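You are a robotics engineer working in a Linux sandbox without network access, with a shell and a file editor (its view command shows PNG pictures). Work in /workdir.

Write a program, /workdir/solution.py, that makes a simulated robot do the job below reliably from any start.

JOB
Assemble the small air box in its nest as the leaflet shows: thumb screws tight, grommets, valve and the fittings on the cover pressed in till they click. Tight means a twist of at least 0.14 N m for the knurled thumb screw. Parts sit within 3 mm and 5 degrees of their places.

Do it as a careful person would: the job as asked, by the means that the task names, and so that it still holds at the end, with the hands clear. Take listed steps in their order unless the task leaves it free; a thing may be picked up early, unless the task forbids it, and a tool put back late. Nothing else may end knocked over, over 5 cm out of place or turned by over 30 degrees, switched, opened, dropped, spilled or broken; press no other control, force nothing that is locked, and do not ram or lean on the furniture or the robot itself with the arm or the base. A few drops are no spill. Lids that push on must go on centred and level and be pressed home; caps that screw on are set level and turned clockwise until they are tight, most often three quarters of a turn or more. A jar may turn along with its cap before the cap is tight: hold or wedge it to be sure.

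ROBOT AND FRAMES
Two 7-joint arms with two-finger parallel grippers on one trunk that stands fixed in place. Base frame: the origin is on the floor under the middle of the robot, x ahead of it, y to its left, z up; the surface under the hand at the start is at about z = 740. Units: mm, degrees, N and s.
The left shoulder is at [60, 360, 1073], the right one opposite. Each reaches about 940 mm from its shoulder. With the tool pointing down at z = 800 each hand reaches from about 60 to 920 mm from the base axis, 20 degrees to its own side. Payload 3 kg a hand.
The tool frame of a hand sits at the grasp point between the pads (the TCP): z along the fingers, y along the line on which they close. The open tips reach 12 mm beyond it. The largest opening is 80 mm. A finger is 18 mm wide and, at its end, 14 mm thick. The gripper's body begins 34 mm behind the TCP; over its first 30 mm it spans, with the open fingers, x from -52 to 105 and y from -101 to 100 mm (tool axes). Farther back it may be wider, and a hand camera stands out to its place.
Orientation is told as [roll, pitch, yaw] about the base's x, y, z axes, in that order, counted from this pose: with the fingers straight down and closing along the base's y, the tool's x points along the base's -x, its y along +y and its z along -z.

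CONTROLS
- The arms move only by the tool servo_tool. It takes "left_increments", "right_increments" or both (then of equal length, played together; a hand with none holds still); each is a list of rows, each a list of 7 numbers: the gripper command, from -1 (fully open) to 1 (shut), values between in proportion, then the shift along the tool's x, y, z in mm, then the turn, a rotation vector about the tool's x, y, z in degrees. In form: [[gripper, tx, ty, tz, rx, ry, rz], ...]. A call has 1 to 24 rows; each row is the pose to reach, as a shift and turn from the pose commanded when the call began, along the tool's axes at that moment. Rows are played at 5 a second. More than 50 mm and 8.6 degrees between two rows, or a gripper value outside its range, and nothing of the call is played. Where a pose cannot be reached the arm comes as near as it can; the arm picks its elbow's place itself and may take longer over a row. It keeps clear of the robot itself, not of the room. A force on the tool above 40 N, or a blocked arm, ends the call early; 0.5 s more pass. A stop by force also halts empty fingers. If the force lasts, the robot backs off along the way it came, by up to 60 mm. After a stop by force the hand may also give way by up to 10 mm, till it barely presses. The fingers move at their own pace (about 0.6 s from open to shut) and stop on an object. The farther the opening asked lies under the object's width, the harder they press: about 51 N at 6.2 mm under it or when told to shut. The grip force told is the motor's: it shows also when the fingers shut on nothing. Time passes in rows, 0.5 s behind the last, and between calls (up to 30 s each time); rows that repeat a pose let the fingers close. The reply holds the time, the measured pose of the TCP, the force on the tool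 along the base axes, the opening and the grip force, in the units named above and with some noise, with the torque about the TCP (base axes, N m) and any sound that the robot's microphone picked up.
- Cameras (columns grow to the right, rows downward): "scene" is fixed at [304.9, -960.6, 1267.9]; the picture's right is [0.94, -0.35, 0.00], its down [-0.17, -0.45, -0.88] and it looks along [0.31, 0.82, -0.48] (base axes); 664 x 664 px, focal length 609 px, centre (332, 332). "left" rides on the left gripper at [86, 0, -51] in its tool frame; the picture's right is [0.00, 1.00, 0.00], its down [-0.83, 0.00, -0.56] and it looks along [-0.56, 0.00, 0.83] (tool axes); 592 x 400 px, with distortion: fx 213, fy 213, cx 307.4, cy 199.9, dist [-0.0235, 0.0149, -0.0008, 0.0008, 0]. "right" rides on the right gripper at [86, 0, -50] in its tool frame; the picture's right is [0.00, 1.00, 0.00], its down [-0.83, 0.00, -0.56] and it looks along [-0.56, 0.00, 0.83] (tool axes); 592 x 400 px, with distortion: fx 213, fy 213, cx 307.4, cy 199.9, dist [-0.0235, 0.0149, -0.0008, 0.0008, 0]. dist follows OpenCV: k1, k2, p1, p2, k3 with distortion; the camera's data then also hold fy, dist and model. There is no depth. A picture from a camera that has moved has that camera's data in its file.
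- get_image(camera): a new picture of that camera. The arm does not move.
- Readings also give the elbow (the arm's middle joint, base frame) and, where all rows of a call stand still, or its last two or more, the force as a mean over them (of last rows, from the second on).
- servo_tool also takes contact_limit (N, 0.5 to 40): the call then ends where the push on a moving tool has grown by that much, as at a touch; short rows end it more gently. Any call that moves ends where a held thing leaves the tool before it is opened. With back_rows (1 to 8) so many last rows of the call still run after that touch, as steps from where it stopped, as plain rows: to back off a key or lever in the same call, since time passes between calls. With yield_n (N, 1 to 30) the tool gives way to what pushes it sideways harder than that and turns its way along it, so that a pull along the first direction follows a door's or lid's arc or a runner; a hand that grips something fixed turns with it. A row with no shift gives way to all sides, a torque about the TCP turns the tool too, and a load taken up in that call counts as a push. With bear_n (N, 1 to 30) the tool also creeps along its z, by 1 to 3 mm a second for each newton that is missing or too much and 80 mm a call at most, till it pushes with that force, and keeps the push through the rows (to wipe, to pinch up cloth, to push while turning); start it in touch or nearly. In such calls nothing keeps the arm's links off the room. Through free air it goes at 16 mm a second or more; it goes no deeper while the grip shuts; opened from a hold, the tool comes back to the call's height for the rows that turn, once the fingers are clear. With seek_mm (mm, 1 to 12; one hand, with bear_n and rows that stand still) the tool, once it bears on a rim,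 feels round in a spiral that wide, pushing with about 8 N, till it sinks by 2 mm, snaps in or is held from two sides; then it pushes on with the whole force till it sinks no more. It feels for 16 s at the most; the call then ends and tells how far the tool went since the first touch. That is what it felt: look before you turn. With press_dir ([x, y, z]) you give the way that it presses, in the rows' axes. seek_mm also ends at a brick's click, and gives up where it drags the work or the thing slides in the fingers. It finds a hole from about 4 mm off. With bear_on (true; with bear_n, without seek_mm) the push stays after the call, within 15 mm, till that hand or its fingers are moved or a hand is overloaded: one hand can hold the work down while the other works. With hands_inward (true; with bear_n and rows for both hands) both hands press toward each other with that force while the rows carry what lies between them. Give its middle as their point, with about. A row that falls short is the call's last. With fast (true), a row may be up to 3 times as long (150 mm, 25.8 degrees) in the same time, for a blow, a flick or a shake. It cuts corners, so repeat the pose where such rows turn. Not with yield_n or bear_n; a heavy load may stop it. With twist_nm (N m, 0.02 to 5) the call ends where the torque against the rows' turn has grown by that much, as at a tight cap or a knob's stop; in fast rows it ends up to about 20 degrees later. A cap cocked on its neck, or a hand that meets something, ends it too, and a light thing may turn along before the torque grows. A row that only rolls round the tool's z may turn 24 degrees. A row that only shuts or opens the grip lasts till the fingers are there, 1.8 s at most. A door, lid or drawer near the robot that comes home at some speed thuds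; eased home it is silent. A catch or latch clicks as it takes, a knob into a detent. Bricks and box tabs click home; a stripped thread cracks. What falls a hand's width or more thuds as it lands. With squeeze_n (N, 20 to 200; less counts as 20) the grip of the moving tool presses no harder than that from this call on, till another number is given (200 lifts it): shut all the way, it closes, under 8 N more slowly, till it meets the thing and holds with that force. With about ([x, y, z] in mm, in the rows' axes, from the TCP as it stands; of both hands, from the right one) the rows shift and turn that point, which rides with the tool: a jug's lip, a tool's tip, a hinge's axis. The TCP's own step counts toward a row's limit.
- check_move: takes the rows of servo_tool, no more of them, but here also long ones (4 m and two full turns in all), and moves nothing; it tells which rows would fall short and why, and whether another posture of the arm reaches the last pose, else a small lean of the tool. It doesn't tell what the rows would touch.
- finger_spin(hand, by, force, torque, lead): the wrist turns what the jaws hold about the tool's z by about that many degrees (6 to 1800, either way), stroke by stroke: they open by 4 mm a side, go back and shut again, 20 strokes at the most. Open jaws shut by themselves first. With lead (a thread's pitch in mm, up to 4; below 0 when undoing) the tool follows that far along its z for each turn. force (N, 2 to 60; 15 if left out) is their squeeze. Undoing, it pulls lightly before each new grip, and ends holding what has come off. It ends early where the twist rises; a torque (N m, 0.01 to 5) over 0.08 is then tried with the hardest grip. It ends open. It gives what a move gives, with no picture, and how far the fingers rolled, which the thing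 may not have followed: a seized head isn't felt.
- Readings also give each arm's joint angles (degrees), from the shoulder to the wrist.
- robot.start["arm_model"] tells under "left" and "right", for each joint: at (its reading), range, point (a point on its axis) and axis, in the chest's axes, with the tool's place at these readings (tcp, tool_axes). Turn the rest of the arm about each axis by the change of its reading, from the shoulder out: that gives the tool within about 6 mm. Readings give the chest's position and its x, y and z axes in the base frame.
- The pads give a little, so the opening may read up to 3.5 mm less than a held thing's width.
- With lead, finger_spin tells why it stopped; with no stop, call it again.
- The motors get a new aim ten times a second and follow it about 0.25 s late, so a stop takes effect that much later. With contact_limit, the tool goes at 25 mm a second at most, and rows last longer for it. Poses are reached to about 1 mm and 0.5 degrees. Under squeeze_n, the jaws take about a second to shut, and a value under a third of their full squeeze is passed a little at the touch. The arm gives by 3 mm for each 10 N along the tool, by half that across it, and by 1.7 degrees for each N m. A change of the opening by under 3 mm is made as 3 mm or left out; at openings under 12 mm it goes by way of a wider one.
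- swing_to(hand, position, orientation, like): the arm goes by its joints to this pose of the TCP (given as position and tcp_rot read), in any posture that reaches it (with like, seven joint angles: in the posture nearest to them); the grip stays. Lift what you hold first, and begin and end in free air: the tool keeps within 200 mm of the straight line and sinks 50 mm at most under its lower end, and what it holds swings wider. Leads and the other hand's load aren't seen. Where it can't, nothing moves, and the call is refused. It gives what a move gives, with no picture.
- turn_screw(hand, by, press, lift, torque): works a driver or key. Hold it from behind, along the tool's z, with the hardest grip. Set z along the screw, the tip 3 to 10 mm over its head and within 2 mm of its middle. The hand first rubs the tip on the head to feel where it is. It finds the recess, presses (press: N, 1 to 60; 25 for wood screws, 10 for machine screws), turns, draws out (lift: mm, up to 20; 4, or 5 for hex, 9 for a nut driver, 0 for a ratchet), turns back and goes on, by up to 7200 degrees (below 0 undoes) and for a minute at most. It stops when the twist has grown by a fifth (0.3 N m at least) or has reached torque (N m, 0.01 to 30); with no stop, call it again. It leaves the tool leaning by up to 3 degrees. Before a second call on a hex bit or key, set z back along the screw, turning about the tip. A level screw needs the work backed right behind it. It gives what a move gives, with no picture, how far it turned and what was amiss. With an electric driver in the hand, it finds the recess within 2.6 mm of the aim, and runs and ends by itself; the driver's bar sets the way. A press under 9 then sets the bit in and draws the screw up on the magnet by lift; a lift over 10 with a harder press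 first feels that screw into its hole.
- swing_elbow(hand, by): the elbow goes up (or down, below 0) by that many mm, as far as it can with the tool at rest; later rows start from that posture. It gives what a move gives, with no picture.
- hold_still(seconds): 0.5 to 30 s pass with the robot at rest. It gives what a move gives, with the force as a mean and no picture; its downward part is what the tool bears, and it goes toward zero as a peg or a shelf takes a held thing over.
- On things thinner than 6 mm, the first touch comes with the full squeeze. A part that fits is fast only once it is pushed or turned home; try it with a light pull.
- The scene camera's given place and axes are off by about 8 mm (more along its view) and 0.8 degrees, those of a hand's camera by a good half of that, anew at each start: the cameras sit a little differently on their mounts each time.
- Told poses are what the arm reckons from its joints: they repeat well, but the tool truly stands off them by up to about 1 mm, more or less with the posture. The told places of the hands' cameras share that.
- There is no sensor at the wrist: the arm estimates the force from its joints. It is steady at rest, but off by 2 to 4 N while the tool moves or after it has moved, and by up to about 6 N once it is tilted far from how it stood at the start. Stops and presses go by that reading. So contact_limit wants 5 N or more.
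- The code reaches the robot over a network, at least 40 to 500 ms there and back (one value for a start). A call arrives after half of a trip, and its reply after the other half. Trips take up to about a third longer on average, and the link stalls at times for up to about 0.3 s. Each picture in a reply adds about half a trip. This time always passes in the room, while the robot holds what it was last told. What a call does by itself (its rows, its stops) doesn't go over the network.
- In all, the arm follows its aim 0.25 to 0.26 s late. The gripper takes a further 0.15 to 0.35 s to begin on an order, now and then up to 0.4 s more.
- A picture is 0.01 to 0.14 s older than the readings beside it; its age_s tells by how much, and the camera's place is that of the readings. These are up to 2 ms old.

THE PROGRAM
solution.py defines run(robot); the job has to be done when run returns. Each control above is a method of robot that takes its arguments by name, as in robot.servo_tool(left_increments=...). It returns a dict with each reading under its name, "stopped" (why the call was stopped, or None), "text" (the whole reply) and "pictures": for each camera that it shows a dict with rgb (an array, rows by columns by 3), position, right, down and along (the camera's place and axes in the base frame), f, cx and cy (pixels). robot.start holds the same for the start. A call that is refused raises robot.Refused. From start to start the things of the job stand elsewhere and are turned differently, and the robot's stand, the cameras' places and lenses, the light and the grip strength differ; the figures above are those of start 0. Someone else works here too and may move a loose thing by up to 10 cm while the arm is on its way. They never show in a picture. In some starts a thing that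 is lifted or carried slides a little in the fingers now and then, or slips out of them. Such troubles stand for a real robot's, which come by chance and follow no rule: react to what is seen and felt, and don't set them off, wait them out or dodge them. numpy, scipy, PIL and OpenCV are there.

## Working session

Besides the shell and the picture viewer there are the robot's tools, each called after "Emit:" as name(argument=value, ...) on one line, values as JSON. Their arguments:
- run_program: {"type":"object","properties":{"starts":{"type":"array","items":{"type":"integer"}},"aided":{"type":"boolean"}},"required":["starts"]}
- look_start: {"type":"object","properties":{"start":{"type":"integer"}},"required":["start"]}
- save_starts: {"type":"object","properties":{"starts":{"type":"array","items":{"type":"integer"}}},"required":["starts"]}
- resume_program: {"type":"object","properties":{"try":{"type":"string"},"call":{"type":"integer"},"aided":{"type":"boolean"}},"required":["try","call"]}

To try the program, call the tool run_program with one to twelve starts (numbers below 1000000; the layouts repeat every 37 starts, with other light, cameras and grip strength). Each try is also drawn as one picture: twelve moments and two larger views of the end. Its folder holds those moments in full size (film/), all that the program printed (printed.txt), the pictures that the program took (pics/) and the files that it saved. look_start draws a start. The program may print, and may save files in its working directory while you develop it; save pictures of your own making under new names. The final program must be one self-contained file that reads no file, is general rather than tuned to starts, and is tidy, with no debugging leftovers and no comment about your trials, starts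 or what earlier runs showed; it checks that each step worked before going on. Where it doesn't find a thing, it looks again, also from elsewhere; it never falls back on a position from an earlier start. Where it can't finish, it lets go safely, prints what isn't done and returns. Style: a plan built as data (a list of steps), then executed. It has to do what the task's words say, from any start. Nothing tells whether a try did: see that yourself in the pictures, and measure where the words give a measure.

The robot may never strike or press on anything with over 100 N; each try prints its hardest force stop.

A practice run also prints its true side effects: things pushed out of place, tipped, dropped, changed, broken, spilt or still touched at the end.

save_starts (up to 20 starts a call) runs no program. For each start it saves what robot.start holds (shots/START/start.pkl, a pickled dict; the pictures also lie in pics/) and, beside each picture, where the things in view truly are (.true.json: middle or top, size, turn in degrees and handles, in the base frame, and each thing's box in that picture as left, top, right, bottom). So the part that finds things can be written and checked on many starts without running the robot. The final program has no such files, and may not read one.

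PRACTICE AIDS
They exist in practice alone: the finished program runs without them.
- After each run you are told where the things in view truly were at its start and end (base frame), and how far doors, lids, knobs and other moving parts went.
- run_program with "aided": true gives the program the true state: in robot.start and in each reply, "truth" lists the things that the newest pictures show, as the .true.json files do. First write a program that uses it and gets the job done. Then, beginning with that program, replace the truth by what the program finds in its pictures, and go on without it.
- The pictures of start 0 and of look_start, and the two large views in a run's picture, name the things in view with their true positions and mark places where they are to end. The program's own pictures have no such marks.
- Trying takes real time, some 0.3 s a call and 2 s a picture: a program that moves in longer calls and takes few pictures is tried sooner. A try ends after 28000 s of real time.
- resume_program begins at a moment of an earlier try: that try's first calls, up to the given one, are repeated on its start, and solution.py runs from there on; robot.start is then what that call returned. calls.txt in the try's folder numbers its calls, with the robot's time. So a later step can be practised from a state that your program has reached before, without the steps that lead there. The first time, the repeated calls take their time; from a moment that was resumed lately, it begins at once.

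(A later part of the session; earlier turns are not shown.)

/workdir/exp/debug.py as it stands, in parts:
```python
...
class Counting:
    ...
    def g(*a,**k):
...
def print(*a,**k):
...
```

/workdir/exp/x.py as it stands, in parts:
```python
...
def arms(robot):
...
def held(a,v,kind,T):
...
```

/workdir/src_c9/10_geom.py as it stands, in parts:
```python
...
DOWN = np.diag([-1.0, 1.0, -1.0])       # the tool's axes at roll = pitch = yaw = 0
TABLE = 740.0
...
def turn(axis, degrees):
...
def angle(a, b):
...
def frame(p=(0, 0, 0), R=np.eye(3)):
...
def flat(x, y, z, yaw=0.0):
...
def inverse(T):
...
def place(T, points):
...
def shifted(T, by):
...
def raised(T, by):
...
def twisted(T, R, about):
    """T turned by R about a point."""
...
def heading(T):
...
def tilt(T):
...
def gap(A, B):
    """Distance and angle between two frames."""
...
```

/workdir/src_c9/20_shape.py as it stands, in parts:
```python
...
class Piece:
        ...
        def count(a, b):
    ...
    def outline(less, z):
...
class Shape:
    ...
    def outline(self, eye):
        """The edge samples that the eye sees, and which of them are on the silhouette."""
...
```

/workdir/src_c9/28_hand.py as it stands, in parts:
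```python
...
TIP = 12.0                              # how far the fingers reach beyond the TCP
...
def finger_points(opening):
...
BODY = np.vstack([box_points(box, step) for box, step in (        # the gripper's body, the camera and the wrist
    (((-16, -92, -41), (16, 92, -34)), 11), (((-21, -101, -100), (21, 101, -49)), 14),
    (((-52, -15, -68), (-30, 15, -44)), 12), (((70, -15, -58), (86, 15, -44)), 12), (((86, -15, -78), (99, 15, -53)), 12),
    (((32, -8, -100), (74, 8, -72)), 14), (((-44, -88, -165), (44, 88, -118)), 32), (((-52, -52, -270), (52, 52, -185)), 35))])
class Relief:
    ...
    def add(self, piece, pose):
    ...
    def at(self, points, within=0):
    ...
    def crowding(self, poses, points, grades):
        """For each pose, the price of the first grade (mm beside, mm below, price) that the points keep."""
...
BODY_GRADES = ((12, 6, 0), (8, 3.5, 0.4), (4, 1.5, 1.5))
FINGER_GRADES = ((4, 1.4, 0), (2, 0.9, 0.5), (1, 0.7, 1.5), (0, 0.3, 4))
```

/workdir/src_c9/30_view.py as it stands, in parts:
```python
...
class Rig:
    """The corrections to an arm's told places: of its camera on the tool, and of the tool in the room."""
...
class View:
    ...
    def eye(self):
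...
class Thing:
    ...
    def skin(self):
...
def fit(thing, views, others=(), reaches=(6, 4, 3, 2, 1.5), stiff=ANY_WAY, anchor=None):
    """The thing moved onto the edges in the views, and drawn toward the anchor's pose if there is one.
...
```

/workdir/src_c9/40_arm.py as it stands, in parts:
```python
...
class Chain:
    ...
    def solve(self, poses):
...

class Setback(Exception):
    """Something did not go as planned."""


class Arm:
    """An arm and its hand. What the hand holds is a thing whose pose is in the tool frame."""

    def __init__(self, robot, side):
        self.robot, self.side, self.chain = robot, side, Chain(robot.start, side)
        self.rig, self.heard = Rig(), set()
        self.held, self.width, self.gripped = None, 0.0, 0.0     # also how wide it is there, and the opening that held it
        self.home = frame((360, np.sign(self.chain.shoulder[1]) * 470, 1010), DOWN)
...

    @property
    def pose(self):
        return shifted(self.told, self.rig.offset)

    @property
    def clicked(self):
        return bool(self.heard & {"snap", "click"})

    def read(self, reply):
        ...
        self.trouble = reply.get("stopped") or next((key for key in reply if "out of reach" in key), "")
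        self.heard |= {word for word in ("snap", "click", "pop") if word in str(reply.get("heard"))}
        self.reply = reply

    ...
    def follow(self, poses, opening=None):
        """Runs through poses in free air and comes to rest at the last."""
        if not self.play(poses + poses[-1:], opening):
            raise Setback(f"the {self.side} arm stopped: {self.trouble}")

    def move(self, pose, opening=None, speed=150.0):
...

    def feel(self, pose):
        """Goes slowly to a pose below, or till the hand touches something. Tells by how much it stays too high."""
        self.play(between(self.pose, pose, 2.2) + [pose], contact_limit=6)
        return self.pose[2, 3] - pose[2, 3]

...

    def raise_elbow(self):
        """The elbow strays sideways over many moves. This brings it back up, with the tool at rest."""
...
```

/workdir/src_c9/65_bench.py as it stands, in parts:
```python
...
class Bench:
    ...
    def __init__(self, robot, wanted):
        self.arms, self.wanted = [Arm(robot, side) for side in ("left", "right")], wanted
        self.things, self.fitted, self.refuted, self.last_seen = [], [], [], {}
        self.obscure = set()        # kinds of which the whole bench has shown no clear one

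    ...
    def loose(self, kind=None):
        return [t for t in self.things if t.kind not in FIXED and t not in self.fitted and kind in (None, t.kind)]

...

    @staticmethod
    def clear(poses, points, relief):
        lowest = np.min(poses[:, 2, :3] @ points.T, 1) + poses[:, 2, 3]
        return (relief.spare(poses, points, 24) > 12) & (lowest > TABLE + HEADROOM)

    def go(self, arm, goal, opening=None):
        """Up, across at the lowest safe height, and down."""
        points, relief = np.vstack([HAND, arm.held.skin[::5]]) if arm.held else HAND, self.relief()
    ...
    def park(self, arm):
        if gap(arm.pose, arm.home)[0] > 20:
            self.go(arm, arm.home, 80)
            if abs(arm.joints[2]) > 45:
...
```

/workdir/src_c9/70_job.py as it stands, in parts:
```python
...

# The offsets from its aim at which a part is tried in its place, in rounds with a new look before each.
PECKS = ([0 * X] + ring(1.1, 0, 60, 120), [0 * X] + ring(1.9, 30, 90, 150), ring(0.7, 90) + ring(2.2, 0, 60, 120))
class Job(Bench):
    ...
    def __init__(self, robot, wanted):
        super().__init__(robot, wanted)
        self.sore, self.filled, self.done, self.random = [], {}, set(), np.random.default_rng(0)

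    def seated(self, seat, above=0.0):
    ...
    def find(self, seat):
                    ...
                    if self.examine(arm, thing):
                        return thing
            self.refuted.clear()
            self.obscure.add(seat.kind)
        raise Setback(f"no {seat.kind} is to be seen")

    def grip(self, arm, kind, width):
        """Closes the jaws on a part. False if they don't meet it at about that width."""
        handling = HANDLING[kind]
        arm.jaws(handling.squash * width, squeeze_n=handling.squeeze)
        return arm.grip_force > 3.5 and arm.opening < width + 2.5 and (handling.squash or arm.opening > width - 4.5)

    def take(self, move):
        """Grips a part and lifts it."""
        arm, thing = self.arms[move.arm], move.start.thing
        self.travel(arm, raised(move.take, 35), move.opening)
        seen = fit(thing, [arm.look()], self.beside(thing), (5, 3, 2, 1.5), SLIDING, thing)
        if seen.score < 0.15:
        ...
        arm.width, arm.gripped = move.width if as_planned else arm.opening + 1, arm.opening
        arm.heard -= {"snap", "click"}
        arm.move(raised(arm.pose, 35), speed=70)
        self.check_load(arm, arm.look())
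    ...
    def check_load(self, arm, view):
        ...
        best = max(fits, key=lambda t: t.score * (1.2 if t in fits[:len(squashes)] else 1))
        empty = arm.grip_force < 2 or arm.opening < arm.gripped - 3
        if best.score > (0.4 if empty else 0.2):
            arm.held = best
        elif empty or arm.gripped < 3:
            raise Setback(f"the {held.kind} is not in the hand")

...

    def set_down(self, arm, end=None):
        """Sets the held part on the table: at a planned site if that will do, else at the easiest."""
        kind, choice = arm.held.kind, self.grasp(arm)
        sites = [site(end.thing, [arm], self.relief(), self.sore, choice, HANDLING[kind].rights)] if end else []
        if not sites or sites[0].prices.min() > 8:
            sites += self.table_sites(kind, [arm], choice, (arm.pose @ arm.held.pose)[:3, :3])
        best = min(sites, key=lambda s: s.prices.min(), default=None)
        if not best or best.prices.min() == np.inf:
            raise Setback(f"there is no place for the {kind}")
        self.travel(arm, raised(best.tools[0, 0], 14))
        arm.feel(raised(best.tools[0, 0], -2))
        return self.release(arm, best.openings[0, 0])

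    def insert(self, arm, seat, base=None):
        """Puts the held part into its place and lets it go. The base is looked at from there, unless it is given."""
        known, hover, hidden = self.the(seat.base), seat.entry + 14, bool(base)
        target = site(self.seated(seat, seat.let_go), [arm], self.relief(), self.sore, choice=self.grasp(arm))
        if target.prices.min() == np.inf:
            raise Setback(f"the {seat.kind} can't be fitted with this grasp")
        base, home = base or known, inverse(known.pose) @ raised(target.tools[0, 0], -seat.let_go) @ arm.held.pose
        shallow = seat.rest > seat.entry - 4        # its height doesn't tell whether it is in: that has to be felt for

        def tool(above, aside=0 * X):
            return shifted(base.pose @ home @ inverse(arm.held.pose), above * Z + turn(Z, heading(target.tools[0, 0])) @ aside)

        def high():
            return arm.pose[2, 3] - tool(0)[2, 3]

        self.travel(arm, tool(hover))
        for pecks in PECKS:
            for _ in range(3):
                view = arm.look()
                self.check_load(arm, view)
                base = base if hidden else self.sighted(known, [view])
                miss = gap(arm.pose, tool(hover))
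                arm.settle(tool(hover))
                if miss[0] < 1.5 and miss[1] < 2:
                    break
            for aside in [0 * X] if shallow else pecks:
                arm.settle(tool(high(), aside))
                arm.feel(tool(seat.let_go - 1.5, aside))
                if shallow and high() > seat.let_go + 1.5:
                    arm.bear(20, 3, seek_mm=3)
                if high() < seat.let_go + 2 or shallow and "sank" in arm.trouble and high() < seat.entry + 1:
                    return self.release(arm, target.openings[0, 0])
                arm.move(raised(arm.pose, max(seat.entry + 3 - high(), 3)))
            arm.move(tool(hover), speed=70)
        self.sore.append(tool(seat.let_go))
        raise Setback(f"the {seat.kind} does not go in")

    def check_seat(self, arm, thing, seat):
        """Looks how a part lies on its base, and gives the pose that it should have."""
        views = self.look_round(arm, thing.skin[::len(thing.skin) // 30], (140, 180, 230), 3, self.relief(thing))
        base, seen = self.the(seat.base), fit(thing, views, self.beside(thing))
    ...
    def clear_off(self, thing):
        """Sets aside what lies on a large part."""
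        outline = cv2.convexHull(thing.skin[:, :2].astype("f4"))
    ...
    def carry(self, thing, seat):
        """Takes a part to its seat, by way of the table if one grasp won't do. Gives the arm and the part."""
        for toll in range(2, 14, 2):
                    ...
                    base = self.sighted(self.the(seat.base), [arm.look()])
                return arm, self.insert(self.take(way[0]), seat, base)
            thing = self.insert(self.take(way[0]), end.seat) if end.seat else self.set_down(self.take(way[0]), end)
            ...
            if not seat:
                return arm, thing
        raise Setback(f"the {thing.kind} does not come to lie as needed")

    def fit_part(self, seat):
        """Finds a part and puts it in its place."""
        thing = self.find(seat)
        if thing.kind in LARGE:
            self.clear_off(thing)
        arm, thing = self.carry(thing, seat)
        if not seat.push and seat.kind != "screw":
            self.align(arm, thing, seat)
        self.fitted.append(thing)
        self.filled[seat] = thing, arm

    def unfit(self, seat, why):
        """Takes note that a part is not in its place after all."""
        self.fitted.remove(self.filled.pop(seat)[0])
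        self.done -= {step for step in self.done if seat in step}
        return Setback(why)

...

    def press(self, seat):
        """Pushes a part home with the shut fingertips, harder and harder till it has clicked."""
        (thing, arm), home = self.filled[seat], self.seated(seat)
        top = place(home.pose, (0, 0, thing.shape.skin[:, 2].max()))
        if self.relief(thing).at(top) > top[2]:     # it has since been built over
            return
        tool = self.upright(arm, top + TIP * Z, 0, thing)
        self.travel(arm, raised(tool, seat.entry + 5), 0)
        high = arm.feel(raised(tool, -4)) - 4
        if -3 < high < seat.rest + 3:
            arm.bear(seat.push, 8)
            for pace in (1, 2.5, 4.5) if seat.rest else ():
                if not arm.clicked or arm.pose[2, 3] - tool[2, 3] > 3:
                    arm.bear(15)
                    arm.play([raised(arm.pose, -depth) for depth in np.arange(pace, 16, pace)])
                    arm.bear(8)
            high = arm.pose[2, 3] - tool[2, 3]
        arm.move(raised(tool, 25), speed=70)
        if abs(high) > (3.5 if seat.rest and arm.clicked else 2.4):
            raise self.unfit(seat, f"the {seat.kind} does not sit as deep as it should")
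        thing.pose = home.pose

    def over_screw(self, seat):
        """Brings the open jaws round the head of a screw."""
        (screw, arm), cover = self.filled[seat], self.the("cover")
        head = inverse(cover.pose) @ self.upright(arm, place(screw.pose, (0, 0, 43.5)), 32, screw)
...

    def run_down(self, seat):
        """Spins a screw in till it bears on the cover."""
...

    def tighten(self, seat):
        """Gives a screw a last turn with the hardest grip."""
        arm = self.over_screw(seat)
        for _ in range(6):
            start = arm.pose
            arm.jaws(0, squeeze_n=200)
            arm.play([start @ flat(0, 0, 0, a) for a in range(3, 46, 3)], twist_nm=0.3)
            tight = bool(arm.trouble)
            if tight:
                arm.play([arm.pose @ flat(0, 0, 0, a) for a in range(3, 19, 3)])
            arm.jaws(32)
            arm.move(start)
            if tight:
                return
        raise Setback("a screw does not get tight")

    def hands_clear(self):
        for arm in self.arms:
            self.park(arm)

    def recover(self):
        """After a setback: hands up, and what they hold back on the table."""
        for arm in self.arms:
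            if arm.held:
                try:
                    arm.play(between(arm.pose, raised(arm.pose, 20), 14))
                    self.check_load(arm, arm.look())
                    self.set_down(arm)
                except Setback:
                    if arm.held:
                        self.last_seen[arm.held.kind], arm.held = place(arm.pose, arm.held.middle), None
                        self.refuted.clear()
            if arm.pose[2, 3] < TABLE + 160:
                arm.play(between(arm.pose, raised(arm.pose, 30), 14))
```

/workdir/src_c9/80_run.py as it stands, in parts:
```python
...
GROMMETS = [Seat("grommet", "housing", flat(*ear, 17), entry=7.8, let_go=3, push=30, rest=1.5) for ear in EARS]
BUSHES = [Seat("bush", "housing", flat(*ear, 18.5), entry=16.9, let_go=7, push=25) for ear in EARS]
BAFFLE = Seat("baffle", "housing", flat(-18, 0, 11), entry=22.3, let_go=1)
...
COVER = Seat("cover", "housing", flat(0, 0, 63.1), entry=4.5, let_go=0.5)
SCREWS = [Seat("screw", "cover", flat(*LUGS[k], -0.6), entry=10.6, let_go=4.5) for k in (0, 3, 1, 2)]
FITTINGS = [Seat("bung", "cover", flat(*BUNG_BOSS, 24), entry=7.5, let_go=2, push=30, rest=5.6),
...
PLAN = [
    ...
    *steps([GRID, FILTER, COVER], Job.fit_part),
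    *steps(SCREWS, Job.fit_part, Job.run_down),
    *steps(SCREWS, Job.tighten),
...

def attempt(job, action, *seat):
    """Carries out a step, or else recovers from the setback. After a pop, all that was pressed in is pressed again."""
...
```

```bash
cd /workdir; python - <<'EOF'
import re
p='src/40_arm.py'; s=open(p).read()
s=s.replace('''class Setback(Exception):
    """Something did not go as planned."""
''','''class Setback(Exception):
    """Something did not go as planned."""


class DeadEnd(Setback):
    """Trying again would not help."""
''')
s=s.replace('''    def __init__(self, robot, side):
        self.robot, self.side, self.chain = robot, side, Chain(robot.start, side)
        self.rig, self.heard = Rig(), set()
''','''    def __init__(self, robot, side, heard):
        self.robot, self.side, self.heard = robot, side, heard
        self.chain, self.rig = Chain(robot.start, side), Rig()
''')
s=s.replace('''    @property
    def clicked(self):
        return bool(self.heard & {"snap", "click"})
''','''    @property
    def holding(self):
        return self.grip_force > 2 and self.opening > self.gripped - 3
''')
s=s.replace('''        self.heard |= {word for word in ("snap", "click", "pop") if word in str(reply.get("heard"))}
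''','''        self.heard |= {word for word in CLICKS | {"pop"} if word in str(reply.get("heard"))}
''')
s=s.replace('''class Arm:
''','''CLICKS = {"snap", "click"}


class Arm:
''')
s=s.replace('''        """Runs through poses in free air and comes to rest at the last."""
        if not self.play(poses + poses[-1:], opening):
            raise Setback(f"the {self.side} arm stopped: {self.trouble}")
''','''        """Runs through poses in free air and comes to rest at the last. It goes on if the load has only slid."""
        for _ in range(3):
            if self.play(poses + poses[-1:], opening):
                return
            if not ("left the tool" in self.trouble and self.holding):
                break
            here = np.argmin([sum(gap(self.pose, pose)) for pose in poses])
            poses = between(self.pose, poses[here], 30) + poses[here + 1:]
        raise Setback(f"the {self.side} arm stopped: {self.trouble}")
''')
s=s.replace('''    def feel(self, pose):
        """Goes slowly to a pose below, or till the hand touches something. Tells by how much it stays too high."""
        self.play(between(self.pose, pose, 2.2) + [pose], contact_limit=6)
''','''    def feel(self, pose, speed=11.0):
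        """Goes slowly to a pose below, or till the hand touches something. Tells by how much it stays too high."""
        self.play(between(self.pose, pose, speed / 5) + [pose], contact_limit=6)
''')
open(p,'w').write(s)

p='src/65_bench.py'; s=open(p).read()
s=s.replace('''        self.arms, self.wanted = [Arm(robot, side) for side in ("left", "right")], wanted
        self.things, self.fitted, self.refuted, self.last_seen = [], [], [], {}
''','''        self.wanted, self.heard = wanted, set()
        self.arms = [Arm(robot, side, self.heard) for side in ("left", "right")]
        self.things, self.fitted, self.refuted, self.last_seen = [], {}, [], {}
''')
s=s.replace("t not in self.fitted and kind","t not in self.fitted.values() and kind")
open(p,'w').write(s)

p='src/70_job.py'; s=open(p).read()
def sub(a,b):
    global s
    assert s.count(a)==1,(s.count(a),a)
    s=s.replace(a,b)
def func(name,new):
    global s
    m=re.search(r'    def %s\(self.*?(?=\n    def |\Z)'%name,s,re.S); assert m,name
    s=s[:m.start()]+new.lstrip('\n')+s[m.end():] if new else s[:m.start()]+s[m.end()+1:]
sub('''        self.sore, self.filled, self.done, self.random = [], {}, set(), np.random.default_rng(0)
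''','''        self.done, self.random = set(), np.random.default_rng(0)
        self.sore, self.faults = [], Counter()      # tool poses that have failed, and how often each seat has
''')
sub('raise Setback(f"no {seat.kind} is to be seen")','raise DeadEnd(f"no {seat.kind} is to be seen")')
func('grip','''
    def grip(self, arm, kind, width):
        """Closes the jaws on a part, on a hard one by stages so as not to jolt it. False if it isn't about that wide."""
        handling = HANDLING[kind]
        for opening in () if handling.squash else (width + 3.2, width - 0.2):
            if 12 < opening < arm.asked - 3:
                arm.jaws(opening, squeeze_n=handling.squeeze)
        for _ in range(1 + bool(handling.squash)):
            arm.jaws(handling.squash * width, squeeze_n=handling.squeeze)
        return arm.grip_force > 3.5 and arm.opening < width + 2.5 and (handling.squash or arm.opening > width - 4.5)
''')
sub('''        arm.heard -= {"snap", "click"}
''','''        self.heard -= CLICKS
''')
sub('''        empty = arm.grip_force < 2 or arm.opening < arm.gripped - 3
        if best.score > (0.4 if empty else 0.2):
            arm.held = best
        elif empty or arm.gripped < 3:
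''','''        if best.score > (0.2 if arm.holding else 0.4):
            arm.held = best
        elif not arm.holding or arm.gripped < 3:
''')
func('grasp','''
    @staticmethod
    def grasp(arm):
        """The choice of grasps of a loaded hand: the one it has, and dearer ones close to it for borderline cases."""
        near = [np.eye(4)] + [twisted(frame(-1.2 * Z), turn(Y, lean), 8 * Z) for lean in (0, -4, 4)]
        return inverse(arm.held.pose) @ near, np.full(4, arm.width), np.array([0, 12, 13, 13])
''')
func('set_down','''
    def set_down(self, arm, end=None):
        """Sets the held part on the table: at a planned site if that will do, else at the easiest."""
        kind, choice = arm.held.kind, self.grasp(arm)
        sites = [site(end.thing, [arm], self.relief(), self.sore, choice, HANDLING[kind].rights)] if end else []
        if not sites or sites[0].prices.min() > 8:
            sites += self.table_sites(kind, [arm], choice, (arm.pose @ arm.held.pose)[:3, :3])
        best = min((Move(s, s) for s in sites), key=lambda move: move.price, default=None)
        if not best or best.price == np.inf:
            raise Setback(f"there is no place for the {kind}")
        self.travel(arm, raised(best.give, 14))
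        arm.feel(raised(best.give, -2))
        return self.release(arm, best.opening)
''')
func('insert','''
    def insert(self, arm, seat, base=None):
        """Puts the held part into its place and lets it go. The base is looked at from there, unless it is given."""
        known, hover, hidden = self.the(seat.base), seat.entry + 14, bool(base)
        target = site(self.seated(seat, seat.let_go), [arm], self.relief(), self.sore, self.grasp(arm))
        move = Move(target, target)
        if move.price == np.inf:
            raise Setback(f"the {seat.kind} can't be fitted with this grasp")
        base, home = base or known, inverse(known.pose) @ raised(move.give, -seat.let_go) @ inverse(move.grasp)
        shallow = seat.rest > seat.entry - 4        # its height doesn't tell whether it is in: that has to be felt for

        def tool(above, aside=0 * X):
            return shifted(base.pose @ home @ inverse(arm.held.pose), above * Z + turn(Z, heading(move.give)) @ aside)

        def high():
            return arm.pose[2, 3] - tool(0)[2, 3]

        def goes_in(aside):
            arm.settle(tool(high(), aside))
            arm.feel(tool(seat.let_go - 1.5, aside), 6 if seat.kind in LARGE else 11)
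            if shallow and high() > seat.let_go + 1.5:
                arm.bear(20, 3, seek_mm=3)
            if high() < seat.let_go + 2 or shallow and "sank" in arm.trouble and high() < seat.entry + 1:
                if seat.kind == "screw":        # like a pin, it draws the cover into line with the thread below
                    arm.settle(shifted(tool(high(), aside), ((self.the("housing").pose - known.pose) @ seat.pose)[:3, 3] * (1, 1, 0)))
                return True
            arm.move(raised(arm.pose, max(seat.entry + 3 - high(), 3)))
            return False

        self.travel(arm, tool(hover))
        for pecks in PECKS:
            for _ in range(3):
                view = arm.look()
                self.check_load(arm, view)
                base = base if hidden else self.sighted(known, [view])
                miss = gap(arm.pose, tool(hover))
                arm.settle(tool(hover))
                if miss[0] < 1.5 and miss[1] < 2:
                    break
            arm.feel(tool(seat.entry + 3))
            if any(map(goes_in, [0 * X] if shallow else pecks)) and (shallow or hidden or not self.has_slid(arm)):
                return self.release(arm, move.opening)
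            arm.move(raised(arm.pose, hover - high()), speed=70)
        self.sore.append(tool(seat.let_go))
        raise Setback(f"the {seat.kind} does not go in")

    def has_slid(self, arm):
        """Whether the held part has given way between the jaws."""
        before = arm.held
        self.check_load(arm, arm.look())
        return gap(before.pose, arm.held.pose)[0] > 3.5 or angle(before.pose[:3, 2], arm.held.pose[:3, 2]) > 8
''')
func('check_seat','''
    def locate(self, thing, base):
        """Looks how a part lies on its base."""
        arm = next((arm for arm in self.arms if not arm.parked), self.nearer_arm(thing.middle))
        views = self.look_round(arm, thing.skin[::len(thing.skin) // 30], (140, 180, 230), 3, self.relief(thing))
        seen = fit(thing, views, self.beside(thing))
        if seen.score < 0.2:
            raise Setback(f"the {thing.kind} is not in its place")
        thing.pose = base.pose @ inverse(self.sighted(base, views).pose) @ seen.pose

    def locate_base(self, seat):
        self.locate(self.the(seat.base), self.the("housing"))
''')
func('align','''
    def lies_in(self, thing, seat):
        """Whether a part lies in a seat, if not yet pressed home."""
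        symmetry, offset = HANDLING[seat.kind].symmetry, inverse(self.seated(seat).pose) @ thing.pose
        offset[2, 3] -= np.clip(offset[2, 3], 0, seat.rest)
        distance, turned = min((gap(flat(0, 0, 0, k * 360 / symmetry), offset) for k in range(symmetry)), key=lambda g: g[1])
        return distance < 2 and (tilt(offset) < 8 if symmetry > 2 else turned < (1.5 if thing.shape.radius > 50 else 4))
''')
sub('''        """Sets aside what lies on a large part."""''','''        """Sets aside the small parts that lie within a thing's outline."""''')
sub('''if it is one''' if False else '''        """Takes a part to its seat, by way of the table if one grasp won't do. Gives the arm and the part."""''','''        """Takes a part to its seat, by way of the table if one grasp won't do, and gives it as it lies then."""''')
sub("return arm, self.insert(self.take(way[0]), seat, base)","return self.insert(self.take(way[0]), seat, base)")
sub("                return arm, thing\n","                return thing\n")
func('fit_part','''
    def fit_part(self, seat):
        """Finds a part and puts it in its place. One that lies there already is left, unless that has been tried."""
        thing = next((t for t in self.loose(seat.kind) if self.faults[seat] % 2 and self.lies_in(t, seat)), None)
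        if not thing:
            self.clear_off(self.seated(seat))
            thing = self.find(seat)
            if thing.kind in LARGE:
                self.clear_off(thing)
            thing = self.carry(thing, seat)
        if not seat.push and seat.kind != "screw":
            self.locate(thing, self.the(seat.base))
            if not self.lies_in(thing, seat):
                raise Setback(f"the {seat.kind} does not lie true")
        self.fitted[seat] = thing
''')
func('unfit','''
    def unfit(self, arm, seat, why):
        """Takes note that a part is not in its place after all, and that the one under it has to be checked."""
        self.faults[seat] += 1
        self.done -= {step for step in self.done if seat in step
                      or step[0] is Job.press and np.allclose(step[1].pose[:2, 3], seat.pose[:2, 3])}
        self.examine(arm, self.fitted.pop(seat))
        return Setback(why)
''')
func('upright','''
    def upright(self, point, opening, thing):
        """The best arm and pose for working on a thing with the tool straight down at a point."""
        tools, relief, prices = frame(point, turn(Z, np.arange(0, 360, 15)) @ DOWN), self.relief(thing), []
        for arm in self.arms:
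            postures, room = arm.chain.solve(np.concatenate([tools, [arm.pose]]))
            prices.append(abs(postures[:-1] - postures[-1]).max(1) / 300 + arm.parked
                          + np.where(room[:-1] > 0, 5 * (1 - room[:-1] / 40).clip(0) ** 2, np.inf))
        prices += relief.crowding(tools, BODY, BODY_GRADES) + relief.crowding(tools, finger_points(opening), FINGER_GRADES)
        if prices.min() == np.inf:
            raise Setback(f"the {thing.kind} can't be got at")
        arm, k = np.unravel_index(np.argmin(prices), prices.shape)
        return self.arms[arm], tools[k]
''')
func('press','''
    def press(self, seat):
        """Pushes a part home with the shut fingertips, harder and harder till it has clicked."""
        thing, home = self.fitted[seat], self.seated(seat)
        top = place(home.pose, (0, 0, thing.shape.skin[:, 2].max()))
        if self.relief(thing).at(top) > top[2]:     # it has since been built over
            return
        arm, tool = self.upright(top + TIP * Z, 0, thing)
        self.travel(arm, raised(tool, seat.entry + 5), 0)
        high = arm.feel(raised(tool, -4)) - 4
        if -3 < high < seat.rest + 3:
            arm.bear(seat.push, 8)
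            for pace in (1, 2.5, 4.5) if seat.rest else ():
                if not self.heard & CLICKS or arm.pose[2, 3] - tool[2, 3] > 3:
                    arm.bear(15)
                    arm.play([raised(arm.pose, -depth) for depth in np.arange(pace, 16, pace)])
                    arm.bear(8)
            high = arm.pose[2, 3] - tool[2, 3]
        arm.move(raised(tool, 25), speed=70)
        leeway = 3.5 if seat.rest and self.heard & CLICKS else 2.4
        self.heard -= CLICKS
        if abs(high) > leeway:
            raise self.unfit(arm, seat, f"the {seat.kind} does not sit as deep as it should")
        thing.pose = home.pose
''')
func('over_screw','''
    def grip_screw(self, seat, depth):
        """Closes the jaws on the head of a screw that has been run in so deep."""
        screw = self.fitted[seat]
        screw.pose = self.seated(seat, -depth).pose
        arm, head = self.upright(place(screw.pose, (0, 0, 43.5)), 32, screw)
        self.travel(arm, raised(head, 25), 32)
        head = shifted(head, (self.sighted(screw, [arm.look()]).middle - screw.middle) * (1, 1, 0))
        arm.settle(raised(head, 18))
        if arm.feel(head) < 3:
            arm.settle(head)
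            if self.grip(arm, "screw", SCREW_HEAD):
                return arm
        arm.jaws(32)
        raise self.unfit(arm, seat, "a screw does not stand in its hole")
''')
func('run_down','''
    def start_screw(self, seat):
        """Spins a screw half way in, so that the cover can still give to the others."""
        arm = self.grip_screw(seat, 0.5)
        arm.spin(900)
        arm.jaws(32)
''')
func('tighten','''
    def tighten(self, seat):
        """Spins a screw down onto the cover, and gives it a last turn with the hardest grip."""
        arm = self.grip_screw(seat, 2.5)
        if not any(arm.spin(1800) or not self.grip(arm, "screw", SCREW_HEAD) for _ in range(4)):
            raise Setback("a screw does not draw tight")
        self.fitted[seat].pose, start = self.seated(seat, -5.5).pose, arm.pose
        for _ in range(6):
            self.grip(arm, "screw", SCREW_HEAD)
            arm.jaws(0, squeeze_n=200)
            arm.play([arm.pose @ flat(0, 0, 0, a) for a in range(3, 46, 3)], twist_nm=0.3)
            tight = bool(arm.trouble)
            if tight:
                arm.play([arm.pose @ flat(0, 0, 0, a) for a in range(3, 19, 3)])
            arm.jaws(32)
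            arm.move(start)
            if tight:
                return
        raise Setback("a screw does not get tight")
''')
func('recover','''
    def recover(self):
        """After a setback: hands up, and what they hold back on the table. What they have lost is looked for at once."""
        for arm in self.arms:
            load = arm.held
            if load:
                with contextlib.suppress(Setback):
                    arm.play(between(arm.pose, raised(arm.pose, 20), 14))
                    self.check_load(arm, arm.look())
                    self.set_down(arm)
            if arm.pose[2, 3] < TABLE + 160:
                arm.play(between(arm.pose, raised(arm.pose, 30), 14))
            if arm.held:
                self.last_seen[load.kind], arm.held = place(arm.pose, load.middle), None
                self.refuted.clear()
                next(self.search(load.kind))
''')
sub('''# The offsets from its aim''','''SCREW_HEAD = 21.3
# The offsets from its aim''')
open(p,'w').write(s)

p='src/40_arm.py'; s=open(p).read()
sub('''    @property
    def holding(self):''','''    @property
    def parked(self):
        return gap(self.pose, self.home)[0] < 20

    @property
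    def holding(self):''')
sub('''    def raise_elbow(self):''','''    def spin(self, degrees):
        """Runs a screw in with the fingers. True if it has come to a stop."""
        self.read(self.robot.finger_spin(hand=self.side, by=degrees, force=15, torque=0.18, lead=0.8))
        self.asked = self.opening
        return "twist" in self.trouble

    def raise_elbow(self):''')
open(p,'w').write(s)
p='src/65_bench.py'; s=open(p).read()
sub("        if gap(arm.pose, arm.home)[0] > 20:\n","        if not arm.parked:\n")
open(p,'w').write(s)

p='src/80_run.py'; s=open(p).read()
sub("entry=16.9, let_go=7, push=25","entry=16.9, let_go=7, push=30")
sub("entry=10.6, let_go=4.5","entry=10.6, let_go=5.5")
sub("*steps(SCREWS, Job.fit_part, Job.run_down),","*steps(SCREWS, Job.locate_base, Job.fit_part, Job.start_screw),")
s=s[:s.index('def attempt')]+'''def attempt(job, step):
    """Carries out a step, or else recovers from the setback. After a pop, all that was pressed in is pressed again."""
    job.tries[step] += 1
    try:
        step[0](job, *step[1:])
        job.done.add(step)
    except (Setback, job.arms[0].robot.Refused) as setback:
        print(f"{step[0].__name__}: {setback}")
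        job.tries[step] += ATTEMPTS * isinstance(setback, DeadEnd)
        job.recover()
    if "pop" in job.heard:
        job.heard.clear()
        job.done -= {other for other in job.done if Job.press in other}


def run(robot):
    job = Job(robot, Counter(step[1].kind for step in PLAN if Job.fit_part in step))
    while (to_do := [step for step in PLAN if step not in job.done]) and job.tries[to_do[0]] < ATTEMPTS:
        attempt(job, to_do[0])
    if to_do:
        attempt(job, PLAN[-1])
        print("Not done:", ", ".join(" ".join([action.__name__] + [s.kind for s in seat]) for action, *seat in to_do[:-1]))
    else:
        print("The air box is assembled.")
'''
open(p,'w').write(s)
p='src/70_job.py'; s=open(p).read()
sub("self.done, self.random = set(), np.random.default_rng(0)","self.done, self.tries, self.random = set(), Counter(), np.random.default_rng(0)")
open(p,'w').write(s)
EOF
cat mk.sh; cat tools/dev.py | head -60; cat tools/looks.py; cat exp/head.py; sed -n 1,90p src/10_geom.py
```

```text
#!/bin/bash
# mk.sh [STOP [RUN STEP]] builds a logging solution.py; mk.sh final builds the plain one
cd /workdir
if [ "$1" = final ]; then cat src/[1-8]*.py > solution.py; else
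cat src/[1-8]*.py exp/debug.py > solution.py; echo "STOP=${1:-99}" >> solution.py
if [ -n "$2" ]; then r=$2; echo "RESUME=('$r',$3)" >> solution.py; python3 -c "import pickle;print('$r call',pickle.load(open('runs/$r/state$3.pkl','rb'))['call'])"; else echo "RESUME=None" >> solution.py; fi; fi
python3 -c "import solution" && python3 -m pyflakes solution.py 2>/dev/null | head
import sys,pickle,glob,time,re; sys.path.insert(0,'/workdir/tools')
from mont import mont
for _f in sorted(glob.glob('/workdir/'+__import__('os').environ.get('SRC','src')+'/[1-8]*.py')): exec(compile(open(_f).read(),_f,'exec'))
np.set_printoptions(precision=2,suppress=True,linewidth=170)
def load_views(path,mounts=None):
    mounts=mounts or {'left':Rig(),'right':Rig()}; out=[]
    for d in pickle.load(open(path,'rb')):
        v=View(d,mounts[d['side']],frame(d['p'],d['Rt']),d['w']); v.tag=d['tag']; v.side=d['side']; v.raw=d; out.append(v)
    return out,mounts
def overlay(view,things,others=(),focus=None,size=300,pad=1.35,gain=1.0,s=None):
    t=focus or things[0]; uv=view.project(t.skin); uv=uv.clip([0,0],view.rgb.shape[1::-1]); c=(uv.min(0)+uv.max(0))/2; h=max(np.ptp(uv,axis=0).max()/2*pad,12)
    if s: c=np.array(view.rgb.shape[1::-1])/2; k=s; sz=(int(2*c[0]*s),int(2*c[1]*s))
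    else: k=size/2/h; sz=(size,size)
    M=np.array([[k,0,sz[0]/2-k*c[0]],[0,k,sz[1]/2-k*c[1]]])
    im=cv2.warpAffine((255*(view.rgb[...,::-1]/255.)**(1/gain)).astype('u1'),M,sz,flags=cv2.INTER_CUBIC)
    for t in things:
        i,w=seen_edges(t,view,[o for o in list(others)+list(things) if o is not t])
        for p in view.project(place(t.pose,t.shape.points[i]))@M[:,:2].T+M[:,2]:
            cv2.circle(im,tuple(np.round(p*8).astype(int)),7,(255,0,255) if t.kind in('elbow',) else (0,255,0),-1,cv2.LINE_AA,3)
    return im
def near_views(t,views,k=8,dmax=260):
    l=[(np.linalg.norm(v.eye-t.middle),n) for n,v in enumerate(views) if v.shows(t.skin[::7]).mean()>(0.8 if t.shape.radius<45 else 0.4)]
    return [views[n] for d,n in sorted(l)[:k] if d<dmax]
class D:
    def __init__(s,d): s.__dict__.update(d)
def refine(models,reaches=(4,3,3,2,2,1.5,1.5),mounts=(),pr=1.0,quiet=False):
    """models: list of (make,P,fixed,step,[(thing,views,stiff,others)]). Optimises dimensions, poses and (optionally) mounts."""
    from scipy.spatial import cKDTree
    for reach in reaches:
        prior=[]; blocks=[]
        for make,P,fixed,step,inst in models:
            keys=[k for k in P if k not in fixed]
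            raw=lambda P:np.vstack([p.edges(step) for p in make(D(P)) if p.drawn])
            sh=Shape(make(D(P)),step); r0=raw(P); idx=cKDTree(r0[:,:12]).query(np.c_[sh.points,sh.tangents,sh.face1,sh.face2])[1]; dP=[]
            for k in keys:
                for e in (1e-5,-1e-5):
                    r=raw({**P,k:P[k]+e})
                    if len(r)==len(r0): break
                dP.append((r[idx,:3]-r0[idx,:3])/e if len(r)==len(r0) else 0*sh.points)
            dP=np.stack(dP,-1) if keys else np.zeros((len(idx),3,0))
            k0=len(prior); prior+=[pr]*len(keys); ii=[]
            for t,vs,s,o in inst: t.shape=sh; ii.append(len(prior)); prior+=list(s)
            blocks.append((keys,dP,k0,ii))
        m0=len(prior); prior+=([.5]*3+[20.]*3)*len(mounts); prior=np.array(prior); rows=[]
        for (make,P,fixed,step,inst),(keys,dP,k0,ii) in zip(models,blocks):
            for (t,vs,_,oth),n in zip(inst,ii):
                for v in vs:
                    i,w=seen_edges(t,v,oth)
                    if len(i)<6: continue
                    pts,sl,off,st=match_edges(t,v,i,reach); J=np.zeros((len(i),len(prior)),'f4'); J[:,n:n+6]=motion_rows(pts,sl,t.middle)
                    J[:,k0:k0+len(keys)]=np.einsum('ni,nik->nk',sl@t.pose[:3,:3],dP[i])
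                    for j,m in enumerate(mounts):
                        if v.mount is m: J[:,m0+6*j:m0+6*j+6]=-motion_rows(place(inverse(v.pose),pts),sl@v.pose[:3,:3],0)
                    rows.append((J,off,w*st))
        J,off,w=map(np.concatenate,zip(*rows)); x=robust_solve(J,off,w,max(.7*reach,1),prior)
        for (make,P,fixed,step,inst),(keys,dP,k0,ii) in zip(models,blocks):
            for (t,_,_,_),n in zip(inst,ii): t.pose=nudged(t.pose,x[n:n+6],t.middle)
            for k,d in zip(keys,x[k0:]): P[k]+=d
        for j,m in enumerate(mounts): m[:]=m@nudged(np.eye(4),x[m0+6*j:m0+6*j+6],np.zeros(3))
    for make,P,fixed,step,inst in models:
from dev import *
import json
def looks(run):
    d=sorted(glob.glob(f'/workdir/runs/{run}*'))[0]; out=[]
    with open(d+'/looks.pkl','rb') as f:
        while True:
            try: x=pickle.load(f)
            except EOFError: break
            x['dir']=d; out.append(x)
    P=sorted((p for p in glob.glob(d+'/pics/*.png') if re.search(r'/\d+_(left|right).png',p) and '/000_' not in p),key=lambda p:int(p.split('/')[-1].split('_')[0]))
    for x,p in zip(out,P[max(len(P)-len(out),0):] if len(P)>len(out)+1 else P): x['png']=p
    return out
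def view_of(x,mount=None):
    p=x['png']; j=json.load(open(p[:-4]+'.json')); j['rgb']=cv2.imread(p)[...,::-1].copy()
    v=View(j,rig_of(x['mount']) if mount is None else mount,x['tool'],x['opening']); v.call=x['call']; v.who=x['who']; v.side=x['side']
    if 'told' in x: v.told=x['told']
    return v
def things_of(x): return [Thing(k,SHAPES[k],T.astype(float),1) for k,T in x['things']]
def held_of(x): return x['held'] and Thing(x['held'][0],SHAPES[x['held'][0]],shifted(x['tool'],rig_of(x['mount']).offset)@x['held'][1])
def dT(T):
    R=T[:3,:3]; l=angle(R[:,2],-Z); return f"{'u' if R[2,0]>0 else 'd'}{l:.0f}"+(f"r{abs(angle(R[:,1],Z)-90):.0f}" if abs(R[2,1])>.1 else '')+f"y{heading(T@frame(R=DOWN)):.0f}"
def dway(r): return r and ' > '.join(f'{"LR"[m.arm]}{"*"*m.start.pinched} w{m.width:.0f}/{m.opening:.0f} {dT(m.take)}-{dT(m.give)} t{tilt(m.end.thing.pose):.0f}{"H"*bool(m.end.seat)} ({m.effort:.1f}/{m.price:.1f})' for m in r)
def fake_job(start,things):
    j=Job(SimpleNamespace(start=start),Counter(s[1].kind for s in PLAN if Job.fit_part in s)); j.things=things; return j
def job_at(run,call):
    x=[x for x in looks(run) if x['call']<=call][-1]; return fake_job(pickle.load(open(sorted(glob.glob(x['dir']+'/state*.pkl'))[0],'rb'))['start'],things_of(x))
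def dsite(s):
    p=(s.prices+s.grasps[2]).min(0); out={}
    for k in np.argsort(p):
        if p[k]<np.inf: G=s.grasps[0][k]; out.setdefault((round(s.grasps[1][k]),round(np.degrees(np.arctan2(G[2,0],-G[2,2])))),round(p[k],1))
    return ' '.join(f'w{w}a{a}:{v}' for (w,a),v in sorted(out.items()))

import pickle,sys
np.set_printoptions(precision=1,suppress=True,linewidth=200)
def begin(robot,run):
    import glob
    d=pickle.load(open(sorted(glob.glob(f'/workdir/runs/{run}/state*.pkl'))[0],'rb')); robot.start={**d['start'],**robot.start}
    arms=[Arm(robot,s) for s in ('left','right')]
    for a,m in zip(arms,d['mounts']): a.rig.mount,a.rig.offset=m
    return arms
OUT=open('out.txt','w')
def out(*a): print(*a,file=OUT,flush=True)
def show(arm,tag):
    r=arm.reply; s=arm.side; out(tag,'t%.1f'%r['t'],r[s+'_position'],'F',r[s+'_force'],'w',r[s+'_gripper_width'],r[s+'_finger_force'],r.get('heard') or '',(r.get('stopped') or '')[:60])
def truth(robot,names=('grommet','housing','cover','filter','bush','sleeve'),cam='scene'):
    p=robot.get_image(camera=cam); t=p.get('truth') or []; t=t['things'] if isinstance(t,dict) else t
    out('   ',p.get('heard') or '',*[f"{x['name'].split()[-1][:4]}{[round(v) for v in x['centre']]}t{x.get('tilt')}".replace(' ','') for x in t if any(n in x['name'] for n in names)])
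    return t
def seis(robot,tag='',cam='scene',names=('grommet','housing','cover','bush','screw')):
    p=robot.get_image(camera=cam); t=p.get('truth') or []; t=t['things'] if isinstance(t,dict) else t
    h=[w for w in ('pop','snap','thud','click') if w in str(p.get('heard'))+p.get('text','')[:0]]
    out('   ',tag,*h,*[f"{x['name'].split()[-1][:2]}{x['centre'][0]:.0f},{x['centre'][1]:.0f},{x['centre'][2]:.0f}t{x.get('tilt')}y{x['yaw']:.0f}" for x in t if any(n in x['name'] for n in names) and ('screw' not in x['name'] or x['centre'][2]>790)])
    return p
def things(p,name): 
    t=p['truth']; t=t['things'] if isinstance(t,dict) else t
    return [x for x in t if name in x['name']]
class Seis:
    def __init__(s,robot): s.r=robot; s.b=None; s()
    def __call__(s):
        p=s.r.get_image(camera='scene'); b=[(np.array(x['centre']),x['yaw']) for x in things(p,'bush')]; old,s.b=s.b,b; s.p=p
        d=[] if old is None else [abs((y-min(old,key=lambda o:np.linalg.norm(o[0]-c))[1]+180)%360-180) if abs(c[2]-771)<2 else -1 for c,y in b]
        f=lambda n:' '.join(f"{x['centre'][0]:.0f},{x['centre'][1]:.0f},{x['centre'][2]:.0f}t{x.get('tilt')}" for x in things(p,n) if x['centre'][2]>770)
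        return f"[{' '.join('%.0f'%v for v in d)}] sc {f('screw')} co {f('cover')} ho {f('housing')}"
import contextlib
import copy
import functools
import itertools
from collections import Counter
from dataclasses import dataclass
from types import SimpleNamespace

import cv2
import numpy as np
from scipy import ndimage, sparse
from scipy.spatial.transform import Rotation

cv2.setNumThreads(1)

# ------------------------------------------------------------------ geometry

X, Y, Z = np.eye(3)
DOWN = np.diag([-1.0, 1.0, -1.0])       # the tool's axes at roll = pitch = yaw = 0
TABLE = 740.0


def unit(v):
    return v / np.maximum(np.linalg.norm(v, axis=-1, keepdims=True), 1e-9)


def turn(axis, degrees):
    return Rotation.from_rotvec(np.multiply.outer(np.radians(degrees), axis)).as_matrix()


def rotvec(R):
    return Rotation.from_matrix(R).as_rotvec(degrees=True)


def angle(a, b):
    return np.degrees(np.arccos(np.clip(np.sum(unit(a) * unit(b), -1), -1, 1)))


def swing(a, b):
    """The least rotation that takes direction a to direction b."""
    axis = np.cross(a, b)
    if np.linalg.norm(axis) < 1e-6:
        axis = np.cross(a, X if abs(a[0]) < 0.9 else Y)
    return turn(unit(axis), angle(a, b))


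def frame(p=(0, 0, 0), R=np.eye(3)):
    T = np.zeros(np.broadcast_shapes(np.shape(p)[:-1], np.shape(R)[:-2]) + (4, 4))
    T[..., :3, :3], T[..., :3, 3], T[..., 3, 3] = R, p, 1
    return T


def flat(x, y, z, yaw=0.0):
    return frame((x, y, z), turn(Z, yaw))


def inverse(T):
    R = np.swapaxes(T[..., :3, :3], -1, -2)
    return frame(-(R @ T[..., :3, 3:])[..., 0], R)


def place(T, points):
    return np.asarray(points, float) @ T[:3, :3].T + T[:3, 3]


def shifted(T, by):
    return frame(T[..., :3, 3] + by, T[..., :3, :3])


def raised(T, by):
    return shifted(T, by * Z)


def twisted(T, R, about):
    """T turned by R about a point."""
    return frame(about + R @ (T[:3, 3] - about), R @ T[:3, :3])


def heading(T):
    return np.degrees(np.arctan2(T[1, 0], T[0, 0]))


def tilt(T):
    return angle(T[..., :3, 2], Z)


def gap(A, B):
    """Distance and angle between two frames."""
    return np.linalg.norm(A[:3, 3] - B[:3, 3]), np.linalg.norm(rotvec(A[:3, :3].T @ B[:3, :3]))
```

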